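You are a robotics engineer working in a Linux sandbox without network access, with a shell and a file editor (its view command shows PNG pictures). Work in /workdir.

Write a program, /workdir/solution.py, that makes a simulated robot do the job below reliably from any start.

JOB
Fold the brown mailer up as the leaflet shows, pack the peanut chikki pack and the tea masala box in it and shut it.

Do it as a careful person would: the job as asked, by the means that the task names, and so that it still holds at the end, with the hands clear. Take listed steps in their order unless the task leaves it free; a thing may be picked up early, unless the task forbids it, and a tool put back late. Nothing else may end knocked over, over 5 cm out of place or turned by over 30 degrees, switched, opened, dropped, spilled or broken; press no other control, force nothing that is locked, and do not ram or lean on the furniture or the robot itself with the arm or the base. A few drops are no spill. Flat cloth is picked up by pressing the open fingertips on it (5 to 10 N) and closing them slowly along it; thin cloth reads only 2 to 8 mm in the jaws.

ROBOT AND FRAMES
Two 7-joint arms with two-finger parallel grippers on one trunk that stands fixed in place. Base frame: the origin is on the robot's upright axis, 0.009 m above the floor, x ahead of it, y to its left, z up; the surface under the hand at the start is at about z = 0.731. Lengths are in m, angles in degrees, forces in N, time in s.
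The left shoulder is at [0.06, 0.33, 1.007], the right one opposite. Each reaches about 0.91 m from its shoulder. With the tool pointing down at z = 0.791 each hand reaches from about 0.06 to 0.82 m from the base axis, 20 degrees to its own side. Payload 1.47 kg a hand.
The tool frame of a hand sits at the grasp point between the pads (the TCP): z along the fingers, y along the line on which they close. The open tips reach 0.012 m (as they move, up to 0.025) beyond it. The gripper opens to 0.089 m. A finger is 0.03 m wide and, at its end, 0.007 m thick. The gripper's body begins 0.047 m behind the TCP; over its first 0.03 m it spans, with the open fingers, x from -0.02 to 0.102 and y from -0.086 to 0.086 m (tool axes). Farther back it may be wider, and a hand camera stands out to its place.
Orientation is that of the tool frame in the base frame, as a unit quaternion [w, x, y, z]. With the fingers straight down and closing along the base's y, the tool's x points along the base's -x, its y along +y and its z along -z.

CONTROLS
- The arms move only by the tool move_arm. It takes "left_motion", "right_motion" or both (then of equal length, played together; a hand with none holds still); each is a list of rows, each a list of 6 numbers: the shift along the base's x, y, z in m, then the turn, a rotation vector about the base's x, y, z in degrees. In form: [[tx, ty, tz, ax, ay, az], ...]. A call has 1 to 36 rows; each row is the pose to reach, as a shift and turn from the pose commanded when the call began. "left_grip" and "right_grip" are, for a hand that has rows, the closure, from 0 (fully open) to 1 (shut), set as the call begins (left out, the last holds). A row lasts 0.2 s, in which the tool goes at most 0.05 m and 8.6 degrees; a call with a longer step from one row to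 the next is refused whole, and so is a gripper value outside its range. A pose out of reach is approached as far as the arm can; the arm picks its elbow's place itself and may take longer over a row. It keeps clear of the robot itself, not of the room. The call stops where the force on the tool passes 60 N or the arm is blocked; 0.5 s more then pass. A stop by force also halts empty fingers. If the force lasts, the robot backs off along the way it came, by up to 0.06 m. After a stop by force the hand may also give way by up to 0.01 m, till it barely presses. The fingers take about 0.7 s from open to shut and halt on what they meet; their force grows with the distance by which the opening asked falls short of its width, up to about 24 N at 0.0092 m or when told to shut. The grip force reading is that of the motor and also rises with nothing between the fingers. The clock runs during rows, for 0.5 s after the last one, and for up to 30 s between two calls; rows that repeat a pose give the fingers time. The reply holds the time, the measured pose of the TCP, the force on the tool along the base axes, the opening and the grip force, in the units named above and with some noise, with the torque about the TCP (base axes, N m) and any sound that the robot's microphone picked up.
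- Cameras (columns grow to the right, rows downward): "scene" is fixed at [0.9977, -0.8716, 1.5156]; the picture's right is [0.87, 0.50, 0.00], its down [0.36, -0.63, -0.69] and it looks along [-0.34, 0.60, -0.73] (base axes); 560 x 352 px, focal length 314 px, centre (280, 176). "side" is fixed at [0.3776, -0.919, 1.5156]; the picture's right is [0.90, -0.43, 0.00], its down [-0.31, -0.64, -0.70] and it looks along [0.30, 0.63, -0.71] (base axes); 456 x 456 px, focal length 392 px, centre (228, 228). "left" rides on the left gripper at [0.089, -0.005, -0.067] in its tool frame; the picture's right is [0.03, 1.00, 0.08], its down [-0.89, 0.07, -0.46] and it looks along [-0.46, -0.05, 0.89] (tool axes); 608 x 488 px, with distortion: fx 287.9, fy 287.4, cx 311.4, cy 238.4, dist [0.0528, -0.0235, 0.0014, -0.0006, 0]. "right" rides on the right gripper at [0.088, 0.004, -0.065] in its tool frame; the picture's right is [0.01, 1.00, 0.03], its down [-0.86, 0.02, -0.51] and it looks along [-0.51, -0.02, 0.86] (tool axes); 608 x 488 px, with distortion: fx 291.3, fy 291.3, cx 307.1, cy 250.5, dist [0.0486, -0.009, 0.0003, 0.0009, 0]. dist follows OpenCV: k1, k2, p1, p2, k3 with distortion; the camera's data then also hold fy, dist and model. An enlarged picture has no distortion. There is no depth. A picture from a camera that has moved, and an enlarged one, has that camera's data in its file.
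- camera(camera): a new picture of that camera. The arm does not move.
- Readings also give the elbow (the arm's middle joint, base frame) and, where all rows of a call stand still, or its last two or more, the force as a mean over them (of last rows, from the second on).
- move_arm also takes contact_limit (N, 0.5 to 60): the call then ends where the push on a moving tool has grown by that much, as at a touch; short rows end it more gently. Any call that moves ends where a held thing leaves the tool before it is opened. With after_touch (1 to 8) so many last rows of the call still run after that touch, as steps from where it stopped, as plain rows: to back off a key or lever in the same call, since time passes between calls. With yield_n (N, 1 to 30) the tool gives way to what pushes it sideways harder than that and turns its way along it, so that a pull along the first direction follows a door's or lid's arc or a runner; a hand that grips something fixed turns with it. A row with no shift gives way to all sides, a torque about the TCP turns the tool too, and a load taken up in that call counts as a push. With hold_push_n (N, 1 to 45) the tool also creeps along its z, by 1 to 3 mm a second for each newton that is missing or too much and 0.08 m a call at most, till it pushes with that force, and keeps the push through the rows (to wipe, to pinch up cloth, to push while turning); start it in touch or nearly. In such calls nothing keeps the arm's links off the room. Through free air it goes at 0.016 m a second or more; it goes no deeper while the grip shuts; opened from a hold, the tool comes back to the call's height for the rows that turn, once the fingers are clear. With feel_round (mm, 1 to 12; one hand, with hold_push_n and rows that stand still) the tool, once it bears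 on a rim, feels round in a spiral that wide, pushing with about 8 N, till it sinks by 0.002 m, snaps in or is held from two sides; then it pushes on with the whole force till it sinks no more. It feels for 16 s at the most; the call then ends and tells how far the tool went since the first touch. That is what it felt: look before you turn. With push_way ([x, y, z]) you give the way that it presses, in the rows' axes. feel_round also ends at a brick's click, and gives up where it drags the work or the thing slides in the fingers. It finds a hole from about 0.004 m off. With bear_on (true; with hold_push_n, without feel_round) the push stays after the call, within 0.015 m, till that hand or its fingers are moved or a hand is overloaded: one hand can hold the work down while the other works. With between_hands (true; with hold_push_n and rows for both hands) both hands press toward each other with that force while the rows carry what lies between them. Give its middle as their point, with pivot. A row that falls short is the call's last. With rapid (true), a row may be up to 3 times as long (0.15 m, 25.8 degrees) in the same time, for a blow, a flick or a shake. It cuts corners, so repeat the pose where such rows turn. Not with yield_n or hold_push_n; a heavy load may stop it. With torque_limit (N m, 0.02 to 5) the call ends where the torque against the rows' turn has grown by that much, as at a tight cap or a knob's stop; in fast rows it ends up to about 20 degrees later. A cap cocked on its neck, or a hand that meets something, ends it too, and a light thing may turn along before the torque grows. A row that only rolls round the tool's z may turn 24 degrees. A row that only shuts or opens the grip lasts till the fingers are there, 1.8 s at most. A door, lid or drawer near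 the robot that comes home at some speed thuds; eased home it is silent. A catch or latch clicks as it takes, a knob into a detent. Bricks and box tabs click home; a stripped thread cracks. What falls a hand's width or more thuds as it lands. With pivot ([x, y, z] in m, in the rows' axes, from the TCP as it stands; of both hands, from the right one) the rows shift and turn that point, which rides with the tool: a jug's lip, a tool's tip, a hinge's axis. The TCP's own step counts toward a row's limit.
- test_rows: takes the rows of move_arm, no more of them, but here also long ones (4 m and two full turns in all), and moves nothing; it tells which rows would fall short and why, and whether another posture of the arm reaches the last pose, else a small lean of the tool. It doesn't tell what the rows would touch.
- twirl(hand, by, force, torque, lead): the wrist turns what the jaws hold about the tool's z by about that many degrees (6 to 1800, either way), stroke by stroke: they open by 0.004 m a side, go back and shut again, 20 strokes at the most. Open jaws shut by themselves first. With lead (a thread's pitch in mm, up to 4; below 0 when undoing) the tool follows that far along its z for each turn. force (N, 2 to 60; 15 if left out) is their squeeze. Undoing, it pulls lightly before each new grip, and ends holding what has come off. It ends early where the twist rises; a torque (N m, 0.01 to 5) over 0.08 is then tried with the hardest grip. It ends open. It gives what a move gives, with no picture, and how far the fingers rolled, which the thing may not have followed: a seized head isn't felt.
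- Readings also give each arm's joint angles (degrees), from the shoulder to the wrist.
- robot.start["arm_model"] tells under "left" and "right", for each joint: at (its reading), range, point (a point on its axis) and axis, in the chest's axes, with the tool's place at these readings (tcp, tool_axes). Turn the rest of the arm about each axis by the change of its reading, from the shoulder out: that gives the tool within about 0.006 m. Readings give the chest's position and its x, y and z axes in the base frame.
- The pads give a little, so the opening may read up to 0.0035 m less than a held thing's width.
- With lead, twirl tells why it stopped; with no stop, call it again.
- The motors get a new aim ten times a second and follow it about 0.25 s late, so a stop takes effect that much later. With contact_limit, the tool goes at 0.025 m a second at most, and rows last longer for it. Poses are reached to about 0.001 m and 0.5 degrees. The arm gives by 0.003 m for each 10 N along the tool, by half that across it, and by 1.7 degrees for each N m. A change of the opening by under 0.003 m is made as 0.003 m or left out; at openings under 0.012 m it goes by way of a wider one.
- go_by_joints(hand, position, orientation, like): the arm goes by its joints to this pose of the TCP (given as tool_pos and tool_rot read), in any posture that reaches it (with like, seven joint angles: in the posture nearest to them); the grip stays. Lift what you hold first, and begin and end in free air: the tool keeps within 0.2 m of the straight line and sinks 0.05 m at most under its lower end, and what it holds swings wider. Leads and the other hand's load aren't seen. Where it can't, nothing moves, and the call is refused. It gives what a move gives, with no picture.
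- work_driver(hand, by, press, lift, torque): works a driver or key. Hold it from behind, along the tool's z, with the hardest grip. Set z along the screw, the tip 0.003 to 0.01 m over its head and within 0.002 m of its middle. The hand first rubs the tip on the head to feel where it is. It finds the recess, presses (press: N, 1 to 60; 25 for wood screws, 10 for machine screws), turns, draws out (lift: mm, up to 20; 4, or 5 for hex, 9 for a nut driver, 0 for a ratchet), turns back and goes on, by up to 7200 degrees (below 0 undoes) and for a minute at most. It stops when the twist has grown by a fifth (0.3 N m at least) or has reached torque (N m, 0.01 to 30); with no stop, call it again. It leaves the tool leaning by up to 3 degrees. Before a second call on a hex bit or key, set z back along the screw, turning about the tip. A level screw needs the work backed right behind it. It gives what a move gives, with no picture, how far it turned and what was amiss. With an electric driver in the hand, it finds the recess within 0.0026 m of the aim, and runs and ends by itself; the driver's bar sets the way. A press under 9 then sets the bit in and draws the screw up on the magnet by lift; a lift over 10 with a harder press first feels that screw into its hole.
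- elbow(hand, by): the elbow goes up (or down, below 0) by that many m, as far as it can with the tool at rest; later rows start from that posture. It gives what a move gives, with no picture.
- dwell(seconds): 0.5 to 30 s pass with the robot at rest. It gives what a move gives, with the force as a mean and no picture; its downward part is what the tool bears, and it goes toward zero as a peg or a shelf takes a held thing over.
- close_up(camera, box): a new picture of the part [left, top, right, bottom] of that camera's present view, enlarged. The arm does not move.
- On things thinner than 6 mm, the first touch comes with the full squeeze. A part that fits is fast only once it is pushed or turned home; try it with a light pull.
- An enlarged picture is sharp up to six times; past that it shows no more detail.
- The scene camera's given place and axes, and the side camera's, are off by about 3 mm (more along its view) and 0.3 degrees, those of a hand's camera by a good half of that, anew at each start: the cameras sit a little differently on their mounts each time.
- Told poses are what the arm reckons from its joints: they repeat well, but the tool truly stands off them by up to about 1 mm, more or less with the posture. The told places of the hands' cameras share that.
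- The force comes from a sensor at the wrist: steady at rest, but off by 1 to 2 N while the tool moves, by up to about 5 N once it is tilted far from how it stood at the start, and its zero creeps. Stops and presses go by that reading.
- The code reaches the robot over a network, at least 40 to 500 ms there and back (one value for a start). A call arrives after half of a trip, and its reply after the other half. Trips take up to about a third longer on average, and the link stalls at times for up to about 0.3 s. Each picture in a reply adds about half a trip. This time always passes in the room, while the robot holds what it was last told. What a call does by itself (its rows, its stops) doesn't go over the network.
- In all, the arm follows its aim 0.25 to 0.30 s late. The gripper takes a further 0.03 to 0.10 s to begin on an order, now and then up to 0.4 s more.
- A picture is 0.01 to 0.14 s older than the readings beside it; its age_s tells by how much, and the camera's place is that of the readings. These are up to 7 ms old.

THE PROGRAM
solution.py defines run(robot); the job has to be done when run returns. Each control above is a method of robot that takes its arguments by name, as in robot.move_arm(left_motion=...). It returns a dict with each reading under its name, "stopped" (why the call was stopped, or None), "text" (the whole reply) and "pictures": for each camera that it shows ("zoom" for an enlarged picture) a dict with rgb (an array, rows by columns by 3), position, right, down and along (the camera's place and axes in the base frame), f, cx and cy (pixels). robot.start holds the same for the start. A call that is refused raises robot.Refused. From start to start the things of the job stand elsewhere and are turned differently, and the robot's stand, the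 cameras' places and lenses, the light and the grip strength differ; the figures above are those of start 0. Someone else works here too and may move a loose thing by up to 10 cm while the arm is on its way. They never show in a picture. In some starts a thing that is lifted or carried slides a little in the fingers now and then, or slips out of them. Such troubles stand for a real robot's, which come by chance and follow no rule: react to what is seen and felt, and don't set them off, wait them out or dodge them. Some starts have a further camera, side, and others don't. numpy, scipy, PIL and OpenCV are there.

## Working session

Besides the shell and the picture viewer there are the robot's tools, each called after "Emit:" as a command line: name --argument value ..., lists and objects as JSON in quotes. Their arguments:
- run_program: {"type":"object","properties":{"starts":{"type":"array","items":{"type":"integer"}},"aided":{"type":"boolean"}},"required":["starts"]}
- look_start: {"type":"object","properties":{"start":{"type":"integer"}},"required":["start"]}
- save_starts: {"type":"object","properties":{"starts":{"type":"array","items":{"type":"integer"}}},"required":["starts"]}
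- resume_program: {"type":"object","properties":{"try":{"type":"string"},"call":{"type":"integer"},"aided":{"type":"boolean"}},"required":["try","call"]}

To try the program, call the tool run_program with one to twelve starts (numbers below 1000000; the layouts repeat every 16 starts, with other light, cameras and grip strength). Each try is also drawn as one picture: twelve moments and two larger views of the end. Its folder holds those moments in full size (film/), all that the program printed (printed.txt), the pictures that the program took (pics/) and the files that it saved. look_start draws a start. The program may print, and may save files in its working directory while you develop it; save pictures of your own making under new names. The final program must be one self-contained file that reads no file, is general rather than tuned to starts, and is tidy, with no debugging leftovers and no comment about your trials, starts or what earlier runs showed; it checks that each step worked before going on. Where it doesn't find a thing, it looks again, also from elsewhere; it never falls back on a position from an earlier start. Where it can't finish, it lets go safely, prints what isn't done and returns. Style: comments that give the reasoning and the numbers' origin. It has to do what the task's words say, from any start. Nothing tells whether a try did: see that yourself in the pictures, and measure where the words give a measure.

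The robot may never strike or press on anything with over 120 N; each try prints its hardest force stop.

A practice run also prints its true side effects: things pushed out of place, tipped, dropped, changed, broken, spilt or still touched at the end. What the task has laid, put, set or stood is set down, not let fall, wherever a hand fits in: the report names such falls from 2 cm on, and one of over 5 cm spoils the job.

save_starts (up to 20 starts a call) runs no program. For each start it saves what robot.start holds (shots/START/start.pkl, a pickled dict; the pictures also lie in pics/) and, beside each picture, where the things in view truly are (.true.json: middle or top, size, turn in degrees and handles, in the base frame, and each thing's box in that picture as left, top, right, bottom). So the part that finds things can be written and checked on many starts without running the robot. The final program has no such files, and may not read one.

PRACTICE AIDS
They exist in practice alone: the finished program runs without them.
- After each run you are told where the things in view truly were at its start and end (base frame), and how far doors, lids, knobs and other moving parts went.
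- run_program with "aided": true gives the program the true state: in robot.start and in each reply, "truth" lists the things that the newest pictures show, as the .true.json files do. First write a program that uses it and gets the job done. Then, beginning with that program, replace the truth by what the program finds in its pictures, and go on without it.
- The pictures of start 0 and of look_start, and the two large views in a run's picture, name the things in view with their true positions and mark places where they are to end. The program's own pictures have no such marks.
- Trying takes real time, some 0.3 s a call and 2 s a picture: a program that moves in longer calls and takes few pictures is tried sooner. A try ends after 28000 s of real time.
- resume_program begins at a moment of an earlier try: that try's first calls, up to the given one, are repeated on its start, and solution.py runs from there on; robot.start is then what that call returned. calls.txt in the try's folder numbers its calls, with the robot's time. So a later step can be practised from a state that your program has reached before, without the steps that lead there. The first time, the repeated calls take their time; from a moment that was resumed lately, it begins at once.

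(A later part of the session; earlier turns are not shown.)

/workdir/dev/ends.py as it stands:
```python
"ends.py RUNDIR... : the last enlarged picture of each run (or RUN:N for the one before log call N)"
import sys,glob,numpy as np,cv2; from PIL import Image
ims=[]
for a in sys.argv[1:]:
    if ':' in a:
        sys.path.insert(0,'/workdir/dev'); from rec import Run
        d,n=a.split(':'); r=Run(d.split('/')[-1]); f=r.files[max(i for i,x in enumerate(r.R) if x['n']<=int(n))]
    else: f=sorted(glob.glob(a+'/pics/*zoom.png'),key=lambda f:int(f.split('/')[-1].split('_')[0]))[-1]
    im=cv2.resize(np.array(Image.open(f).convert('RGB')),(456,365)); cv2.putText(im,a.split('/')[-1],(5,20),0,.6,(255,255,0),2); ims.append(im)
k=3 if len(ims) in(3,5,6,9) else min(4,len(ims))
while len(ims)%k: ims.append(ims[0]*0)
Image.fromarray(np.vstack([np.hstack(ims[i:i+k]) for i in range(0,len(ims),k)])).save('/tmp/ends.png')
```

View /tmp/ends.png

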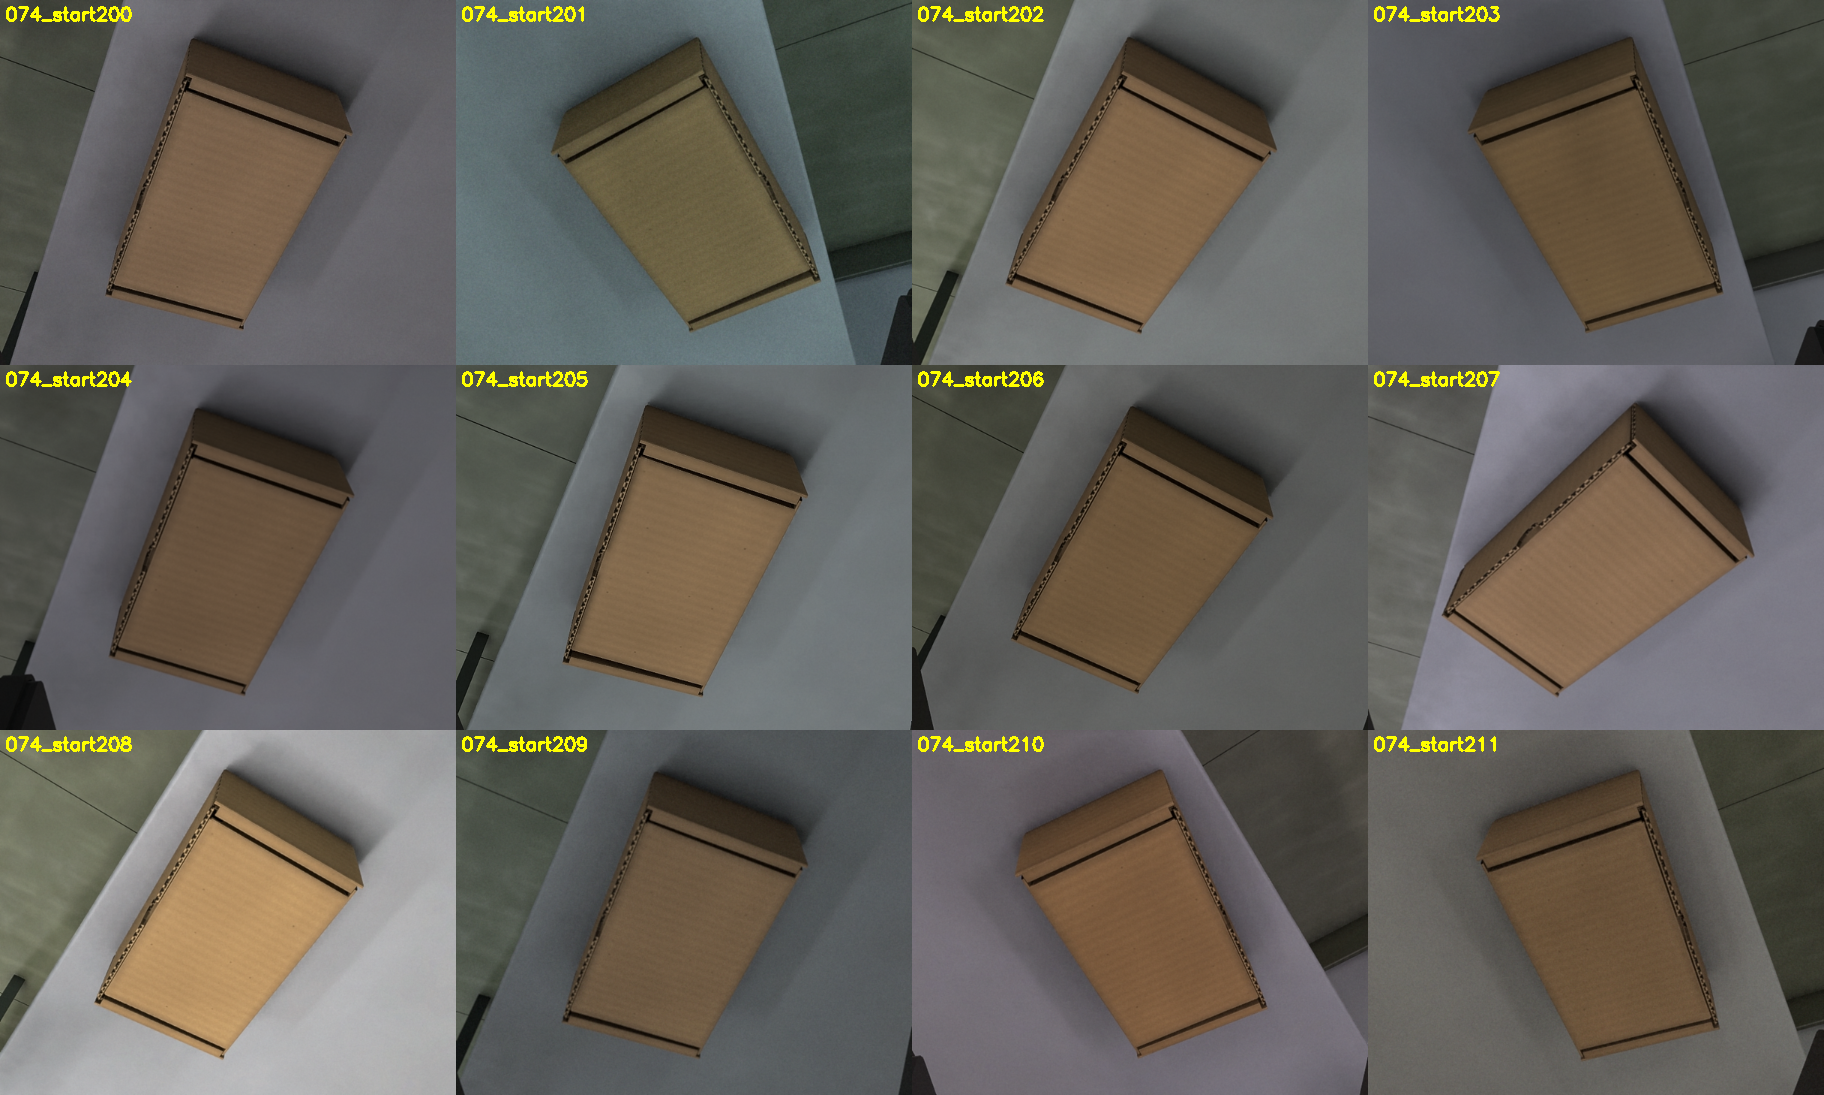

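Emit:
run_program --starts '[212,213,214,215]'

```text
start 212: the program ran to its end; ended at 1198 s after 549 calls; force stops 0; side effects: none; picture: runs/075_start212/film.png
truly, at the start (base frame, m): brown mailer middle [0.603, -0.073, 0.733], turned -110.0 degrees; peanut chikki pack middle [0.691, 0.315, 0.74], turned -95.0 degrees; brown mailer inside top [0.607, -0.075, 0.734], turned -110.0 degrees; tea masala box middle [0.668, -0.331, 0.742], turned -121.0 degrees; brown mailer left front ear middle [0.563, 0.062, 0.733], turned to -0.0 degrees (shut 90.0, open 0.0); brown mailer right inner wall middle [0.536, -0.256, 0.733], turned to 0.0 degrees (shut 90.0, open 0.0); brown mailer right wall top middle [0.548, -0.223, 0.733], turned to 0.0 degrees (shut 90.0, open 0.0); brown mailer front wall middle [0.523, -0.044, 0.733], turned to 0.0 degrees (shut 90.0, open 0.0); brown mailer right outer wall middle [0.56, -0.191, 0.733], turned to -0.0 degrees (shut 90.0, open 0.0); brown mailer right front ear middle [0.485, -0.151, 0.733], turned to -0.0 degrees (shut 90.0, open 0.0); brown mailer left outer wall middle [0.646, 0.044, 0.733], turned to -0.0 degrees (shut 90.0, open 0.0); brown mailer left wall top middle [0.658, 0.077, 0.733], turned to 0.0 degrees (shut 90.0, open 0.0); brown mailer right back ear middle [0.643, -0.209, 0.733], turned to 0.0 degrees (shut 90.0, open 0.0); brown mailer left inner wall middle [0.67, 0.109, 0.733], turned to 0.0 degrees (shut 90.0, open 0.0); brown mailer right lid wing middle [0.726, -0.231, 0.733], turned to 0.0 degrees (shut 90.0, open 0.0); brown mailer left back ear middle [0.721, 0.004, 0.733], turned to 0.0 degrees (shut 90.0, open 0.0)
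truly, at the end (base frame, m): brown mailer middle [0.583, -0.056, 0.733], turned -89.0 degrees; peanut chikki pack middle [0.591, -0.089, 0.743], turned -180.0 degrees; brown mailer inside top [0.587, -0.056, 0.734], turned -89.0 degrees; tea masala box middle [0.595, -0.022, 0.745], turned 1.0 degrees; brown mailer right wall top middle [0.584, -0.146, 0.796], turned to 90.9 degrees (shut 90.0, open 0.0); brown mailer left wall top middle [0.581, 0.035, 0.796], turned to 87.4 degrees (shut 90.0, open 0.0); brown mailer right front ear middle [0.553, -0.146, 0.763], turned to 89.5 degrees (shut 90.0, open 0.0); brown mailer right outer wall middle [0.584, -0.149, 0.765], turned to 89.6 degrees (shut 90.0, open 0.0); brown mailer right lid wing middle [0.584, -0.137, 0.772], turned to 91.1 degrees (shut 90.0, open 0.0); brown mailer right inner wall middle [0.584, -0.142, 0.765], turned to 88.4 degrees (shut 90.0, open 0.0); brown mailer left lid wing middle [0.582, 0.025, 0.772], turned to 93.3 degrees (shut 90.0, open 0.0); brown mailer left front ear middle [0.551, 0.034, 0.763], turned to 89.5 degrees (shut 90.0, open 0.0); brown mailer left outer wall middle [0.581, 0.038, 0.765], turned to 89.6 degrees (shut 90.0, open 0.0); brown mailer left inner wall middle [0.581, 0.031, 0.765], turned to 91.9 degrees (shut 90.0, open 0.0); brown mailer right back ear middle [0.614, -0.145, 0.763], turned to 89.5 degrees (shut 90.0, open 0.0); brown mailer lid middle [0.583, -0.056, 0.796], turned to 89.6 degrees (shut 90.0, open 0.0)
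truly, parts that move: brown mailer left front ear turns from 90 (shut) to 0 (open) degrees: -0 at the start, -0 to 161.6 on the way, 89.5 at the end; brown mailer right inner wall turns from 90 (shut) to 0 (open) degrees: 0 at the start, 0 to 108.5 on the way, 88.4 at the end; brown mailer right wall top turns from 90 (shut) to 0 (open) degrees: 0 at the start, 0 to 99.1 on the way, 90.9 at the end; brown mailer front wall turns from 90 (shut) to 0 (open) degrees: 0 at the start, 0 to 130.5 on the way, 89.4 at the end; brown mailer right outer wall turns from 90 (shut) to 0 (open) degrees: -0 at the start, -0 to 90.4 on the way, 89.6 at the end; brown mailer right front ear turns from 90 (shut) to 0 (open) degrees: -0 at the start, -0 to 156.9 on the way, 89.5 at the end; brown mailer left outer wall turns from 90 (shut) to 0 (open) degrees: -0 at the start, -0 to 101.3 on the way, 89.6 at the end; brown mailer left wall top turns from 90 (shut) to 0 (open) degrees: 0 at the start, 0 to 88.8 on the way, 87.4 at the end

start 213: the program ran to its end; ended at 1245 s after 544 calls; force stops 0; side effects: none; picture: runs/075_start213/film.png
truly, at the start (base frame, m): brown mailer middle [0.614, -0.014, 0.751], turned -115.0 degrees; peanut chikki pack middle [0.67, -0.243, 0.759], turned 74.0 degrees; brown mailer inside top [0.618, -0.016, 0.753], turned -115.0 degrees; tea masala box middle [0.552, 0.226, 0.76], turned 88.0 degrees; brown mailer right inner wall middle [0.532, -0.19, 0.751], turned to 0.0 degrees (shut 90.0, open 0.0); brown mailer right wall top middle [0.546, -0.159, 0.751], turned to 0.0 degrees (shut 90.0, open 0.0); brown mailer right outer wall middle [0.561, -0.127, 0.751], turned to -0.0 degrees (shut 90.0, open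 0.0); brown mailer right front ear middle [0.49, -0.081, 0.751], turned to -0.0 degrees (shut 90.0, open 0.0); brown mailer right back ear middle [0.642, -0.153, 0.751], turned to 0.0 degrees (shut 90.0, open 0.0); brown mailer front wall middle [0.537, 0.022, 0.751], turned to 0.0 degrees (shut 90.0, open 0.0); brown mailer left front ear middle [0.586, 0.125, 0.751], turned to -0.0 degrees (shut 90.0, open 0.0); brown mailer right lid wing middle [0.723, -0.181, 0.751], turned to 0.0 degrees (shut 90.0, open 0.0); brown mailer back wall middle [0.692, -0.05, 0.751], turned to -0.0 degrees (shut 90.0, open 0.0)
truly, at the end (base frame, m): brown mailer middle [0.602, -0.004, 0.751], turned -89.0 degrees; peanut chikki pack middle [0.611, 0.032, 0.762], turned -178.0 degrees; brown mailer inside top [0.606, -0.003, 0.753], turned -89.0 degrees; tea masala box middle [0.612, -0.037, 0.763], turned 0.0 degrees; brown mailer left wall top middle [0.601, 0.087, 0.814], turned to 89.0 degrees (shut 90.0, open 0.0); brown mailer right wall top middle [0.603, -0.094, 0.814], turned to 91.2 degrees (shut 90.0, open 0.0); brown mailer left front ear middle [0.57, 0.086, 0.782], turned to 89.5 degrees (shut 90.0, open 0.0); brown mailer left outer wall middle [0.601, 0.09, 0.783], turned to 89.6 degrees (shut 90.0, open 0.0); brown mailer left lid wing middle [0.601, 0.078, 0.791], turned to 90.2 degrees (shut 90.0, open 0.0); brown mailer left inner wall middle [0.601, 0.083, 0.783], turned to 90.4 degrees (shut 90.0, open 0.0); brown mailer right lid wing middle [0.603, -0.085, 0.791], turned to 90.7 degrees (shut 90.0, open 0.0); brown mailer right front ear middle [0.573, -0.094, 0.782], turned to 89.5 degrees (shut 90.0, open 0.0); brown mailer right outer wall middle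 [0.603, -0.097, 0.783], turned to 89.6 degrees (shut 90.0, open 0.0); brown mailer left back ear middle [0.63, 0.087, 0.781], turned to 89.5 degrees (shut 90.0, open 0.0); brown mailer right inner wall middle [0.603, -0.09, 0.783], turned to 88.1 degrees (shut 90.0, open 0.0); brown mailer lid middle [0.602, -0.004, 0.814], turned to 89.3 degrees (shut 90.0, open 0.0)
truly, parts that move: brown mailer right inner wall turns from 90 (shut) to 0 (open) degrees: 0 at the start, 0 to 106.9 on the way, 88.1 at the end; brown mailer right wall top turns from 90 (shut) to 0 (open) degrees: 0 at the start, 0 to 99.1 on the way, 91.2 at the end; brown mailer right outer wall turns from 90 (shut) to 0 (open) degrees: -0 at the start, -0 to 90.4 on the way, 89.6 at the end; brown mailer right front ear turns from 90 (shut) to 0 (open) degrees: -0 at the start, -0 to 159.3 on the way, 89.5 at the end; brown mailer right back ear turns from 90 (shut) to 0 (open) degrees: 0 at the start, 0 to 154.1 on the way, 89.5 at the end; brown mailer front wall turns from 90 (shut) to 0 (open) degrees: 0 at the start, 0 to 125.6 on the way, 89.2 at the end; brown mailer left front ear turns from 90 (shut) to 0 (open) degrees: -0 at the start, -0 to 162 on the way, 89.5 at the end; brown mailer right lid wing turns from 90 (shut) to 0 (open) degrees: 0 at the start, -21.2 to 155.4 on the way, 90.7 at the end

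start 214: the program ran to its end; ended at 1269 s after 552 calls; force stops 0; side effects: none; picture: runs/075_start214/film.png
truly, at the start (base frame, m): brown mailer middle [0.588, 0.018, 0.733], turned -87.0 degrees; peanut chikki pack middle [0.682, 0.236, 0.741], turned -43.0 degrees; brown mailer inside top [0.592, 0.018, 0.735], turned -87.0 degrees; tea masala box middle [0.566, -0.29, 0.741], turned -76.0 degrees; brown mailer right inner wall middle [0.598, -0.176, 0.733], turned to 0.0 degrees (shut 90.0, open 0.0); brown mailer right wall top middle [0.596, -0.142, 0.733], turned to 0.0 degrees (shut 90.0, open 0.0); brown mailer right outer wall middle [0.594, -0.107, 0.733], turned to -0.0 degrees (shut 90.0, open 0.0); brown mailer right front ear middle [0.51, -0.101, 0.733], turned to -0.0 degrees (shut 90.0, open 0.0); brown mailer right back ear middle [0.678, -0.092, 0.733], turned to 0.0 degrees (shut 90.0, open 0.0); brown mailer front wall middle [0.503, 0.013, 0.733], turned to -0.0 degrees (shut 90.0, open 0.0); brown mailer right lid wing middle [0.763, -0.078, 0.733], turned to 0.0 degrees (shut 90.0, open 0.0); brown mailer left front ear middle [0.498, 0.127, 0.733], turned to -0.0 degrees (shut 90.0, open 0.0); brown mailer back wall middle [0.673, 0.022, 0.733], turned to -0.0 degrees (shut 90.0, open 0.0); tamarind canister middle [0.693, -0.497, 0.786], turned -37.0 degrees; brown mailer left inner wall middle [0.577, 0.211, 0.733], turned to 0.0 degrees (shut 90.0, open 0.0); brown mailer left wall top middle [0.579, 0.177, 0.733], turned to 0.0 degrees (shut 90.0, open 0.0)
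truly, at the end (base frame, m): brown mailer middle [0.577, 0.005, 0.733], turned -93.0 degrees; peanut chikki pack middle [0.579, -0.03, 0.744], turned 177.0 degrees; brown mailer inside top [0.581, 0.004, 0.735], turned -93.0 degrees; tea masala box middle [0.587, 0.038, 0.744], turned -1.0 degrees; brown mailer right wall top middle [0.572, -0.086, 0.796], turned to 93.0 degrees (shut 90.0, open 0.0); brown mailer left wall top middle [0.582, 0.095, 0.796], turned to 90.7 degrees (shut 90.0, open 0.0); brown mailer right front ear middle [0.542, -0.084, 0.764], turned to 89.5 degrees (shut 90.0, open 0.0); brown mailer right outer wall middle [0.572, -0.089, 0.765], turned to 89.6 degrees (shut 90.0, open 0.0); brown mailer right lid wing middle [0.574, -0.077, 0.772], turned to 91.3 degrees (shut 90.0, open 0.0); brown mailer right inner wall middle [0.573, -0.082, 0.765], turned to 86.4 degrees (shut 90.0, open 0.0); brown mailer left lid wing middle [0.582, 0.086, 0.772], turned to 92.1 degrees (shut 90.0, open 0.0); brown mailer left front ear middle [0.551, 0.096, 0.764], turned to 89.5 degrees (shut 90.0, open 0.0); brown mailer right back ear middle [0.602, -0.087, 0.763], turned to 89.5 degrees (shut 90.0, open 0.0); brown mailer left outer wall middle [0.582, 0.098, 0.765], turned to 89.6 degrees (shut 90.0, open 0.0); brown mailer left inner wall middle [0.581, 0.091, 0.765], turned to 88.6 degrees (shut 90.0, open 0.0); brown mailer lid middle [0.577, 0.005, 0.795], turned to 90.6 degrees (shut 90.0, open 0.0)
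truly, parts that move: brown mailer right inner wall turns from 90 (shut) to 0 (open) degrees: 0 at the start, 0 to 110.1 on the way, 86.4 at the end; brown mailer right wall top turns from 90 (shut) to 0 (open) degrees: 0 at the start, 0 to 94 on the way, 93 at the end; brown mailer right outer wall turns from 90 (shut) to 0 (open) degrees: -0 at the start, -0 to 100.6 on the way, 89.6 at the end; brown mailer right front ear turns from 90 (shut) to 0 (open) degrees: -0 at the start, -0 to 163 on the way, 89.5 at the end; brown mailer right back ear turns from 90 (shut) to 0 (open) degrees: 0 at the start, 0 to 159.5 on the way, 89.5 at the end; brown mailer front wall turns from 90 (shut) to 0 (open) degrees: -0 at the start, -0 to 129.8 on the way, 89.2 at the end; brown mailer right lid wing turns from 90 (shut) to 0 (open) degrees: 0 at the start, -14.8 to 156.5 on the way, 91.3 at the end; brown mailer left front ear turns from 90 (shut) to 0 (open) degrees: -0 at the start, -0 to 157.9 on the way, 89.5 at the end

start 215: the program ran to its end; ended at 1164 s after 543 calls; force stops 0; side effects: none; picture: runs/075_start215/film.png
truly, at the start (base frame, m): brown mailer middle [0.594, -0.065, 0.747], turned -124.0 degrees; peanut chikki pack middle [0.636, 0.237, 0.753], turned -107.0 degrees; brown mailer inside top [0.597, -0.068, 0.748], turned -124.0 degrees; tea masala box middle [0.6, -0.372, 0.755], turned -83.0 degrees; brown mailer left front ear middle [0.588, 0.076, 0.747], turned to -0.0 degrees (shut 90.0, open 0.0); brown mailer front wall middle [0.523, -0.017, 0.747], turned to 0.0 degrees (shut 90.0, open 0.0); wheat flour canister middle [0.479, -0.561, 0.798], turned -112.0 degrees; brown mailer right front ear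 middle [0.46, -0.112, 0.747], turned to -0.0 degrees (shut 90.0, open 0.0); brown mailer left outer wall middle [0.664, 0.038, 0.747], turned to -0.0 degrees (shut 90.0, open 0.0); brown mailer left wall top middle [0.684, 0.067, 0.747], turned to 0.0 degrees (shut 90.0, open 0.0); brown mailer left inner wall middle [0.703, 0.095, 0.747], turned to 0.0 degrees (shut 90.0, open 0.0); brown mailer right outer wall middle [0.523, -0.168, 0.747], turned to -0.0 degrees (shut 90.0, open 0.0); brown mailer left back ear middle [0.727, -0.019, 0.747], turned to 0.0 degrees (shut 90.0, open 0.0); brown mailer back wall middle [0.664, -0.114, 0.747], turned to -0.0 degrees (shut 90.0, open 0.0); brown mailer right wall top middle [0.504, -0.197, 0.747], turned to 0.0 degrees (shut 90.0, open 0.0); brown mailer right inner wall middle [0.484, -0.226, 0.747], turned to 0.0 degrees (shut 90.0, open 0.0)
truly, at the end (base frame, m): brown mailer middle [0.582, -0.043, 0.747], turned -102.0 degrees; peanut chikki pack middle [0.58, -0.079, 0.756], turned 168.0 degrees; brown mailer inside top [0.586, -0.044, 0.748], turned -102.0 degrees; tea masala box middle [0.597, -0.012, 0.758], turned -11.0 degrees; brown mailer right wall top middle [0.564, -0.132, 0.81], turned to 90.9 degrees (shut 90.0, open 0.0); brown mailer left wall top middle [0.6, 0.045, 0.81], turned to 90.6 degrees (shut 90.0, open 0.0); brown mailer right front ear middle [0.534, -0.126, 0.777], turned to 89.5 degrees (shut 90.0, open 0.0); brown mailer right outer wall middle [0.563, -0.135, 0.778], turned to 89.6 degrees (shut 90.0, open 0.0); brown mailer right lid wing middle [0.566, -0.124, 0.785], turned to 90.2 degrees (shut 90.0, open 0.0); brown mailer right inner wall middle [0.565, -0.128, 0.779],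 turned to 88.4 degrees (shut 90.0, open 0.0); brown mailer left lid wing middle [0.599, 0.036, 0.785], turned to 91.5 degrees (shut 90.0, open 0.0); brown mailer left front ear middle [0.571, 0.051, 0.777], turned to 89.5 degrees (shut 90.0, open 0.0); brown mailer right back ear middle [0.593, -0.138, 0.776], turned to 89.5 degrees (shut 90.0, open 0.0); brown mailer lid middle [0.583, -0.044, 0.808], turned to 90.3 degrees (shut 90.0, open 0.0); brown mailer left outer wall middle [0.601, 0.048, 0.778], turned to 89.6 degrees (shut 90.0, open 0.0); brown mailer left inner wall middle [0.6, 0.041, 0.779], turned to 88.7 degrees (shut 90.0, open 0.0)
truly, parts that move: brown mailer left front ear turns from 90 (shut) to 0 (open) degrees: -0 at the start, -0 to 164.1 on the way, 89.5 at the end; brown mailer front wall turns from 90 (shut) to 0 (open) degrees: 0 at the start, 0 to 128.7 on the way, 89.2 at the end; brown mailer right front ear turns from 90 (shut) to 0 (open) degrees: -0 at the start, -0 to 156.8 on the way, 89.5 at the end; brown mailer left outer wall turns from 90 (shut) to 0 (open) degrees: -0 at the start, -0 to 101.9 on the way, 89.6 at the end; brown mailer left wall top turns from 90 (shut) to 0 (open) degrees: 0 at the start, 0 to 97.1 on the way, 90.6 at the end; brown mailer left inner wall turns from 90 (shut) to 0 (open) degrees: 0 at the start, 0 to 109.1 on the way, 88.7 at the end; brown mailer right outer wall turns from 90 (shut) to 0 (open) degrees: -0 at the start, -0 to 90.4 on the way, 89.6 at the end; brown mailer left back ear turns from 90 (shut) to 0 (open) degrees: 0 at the start, 0 to 158.4 on the way, 89.5 at the end
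```

```bash
cd /workdir && for d in runs/075_start*; do echo "== $d: $(cat $d/printed.txt | tr '\n' '|')"; done; md5sum solution.py runs/074_start*/solution.py runs/075_start*/solution.py | awk '{print $1}' | sort | uniq -c; echo "-- file access / debug / trial mentions:"; grep -n -E "open\(|pickle|imwrite|imread|truth|\.save\(|TODO|DEBUG|start [0-9]|trial" solution.py; echo "-- imports and prints:"; grep -n -E "^import|^from|print\(" solution.py; python3 dev/ends.py runs/075_start*
```

```text
== runs/075_start212: 
== runs/075_start213: 
== runs/075_start214: 
== runs/075_start215: 
     17 c693793e41d9d579f861a4b51423204e
-- file access / debug / trial mentions:
-- imports and prints:
11:import re
12:from contextlib import contextmanager, suppress
13:from itertools import product
15:import cv2
16:import numpy as np
17:from scipy.ndimage import map_coordinates
18:from scipy.optimize import least_squares
19:from scipy.spatial.transform import Rotation
814:            print(f'Trying again: {trouble}.')
835:        print(f'Trying the {crease_name} again: {trouble or "it is not folded as it should be"}.')
1258:def footprint(hand, pack):
1284:            print(f'Trying the {pack.name} again: {trouble}.')
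1292:    place, rim = hand.local(pack.origin), footprint(hand, pack)
1308:    place, length = hand.local(pack.origin), np.ptp(footprint(hand, pack)[:, 0])
1454:        print(f'Stopped, as {trouble}. Not done: {", ".join(what for what, _ in stages)}.')
```

View /tmp/ends.png

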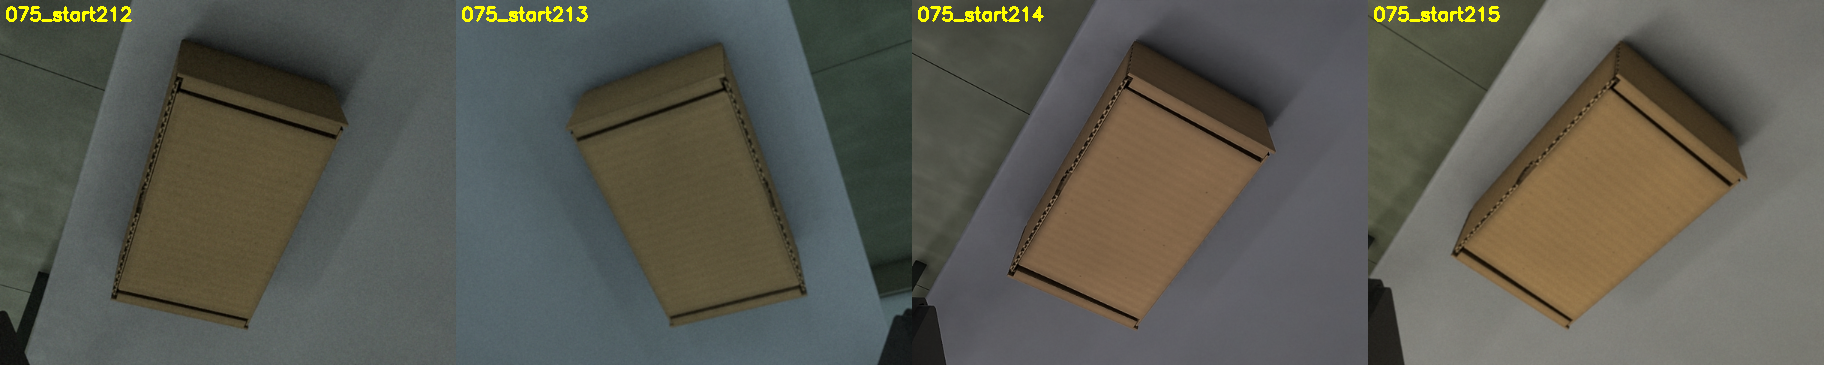

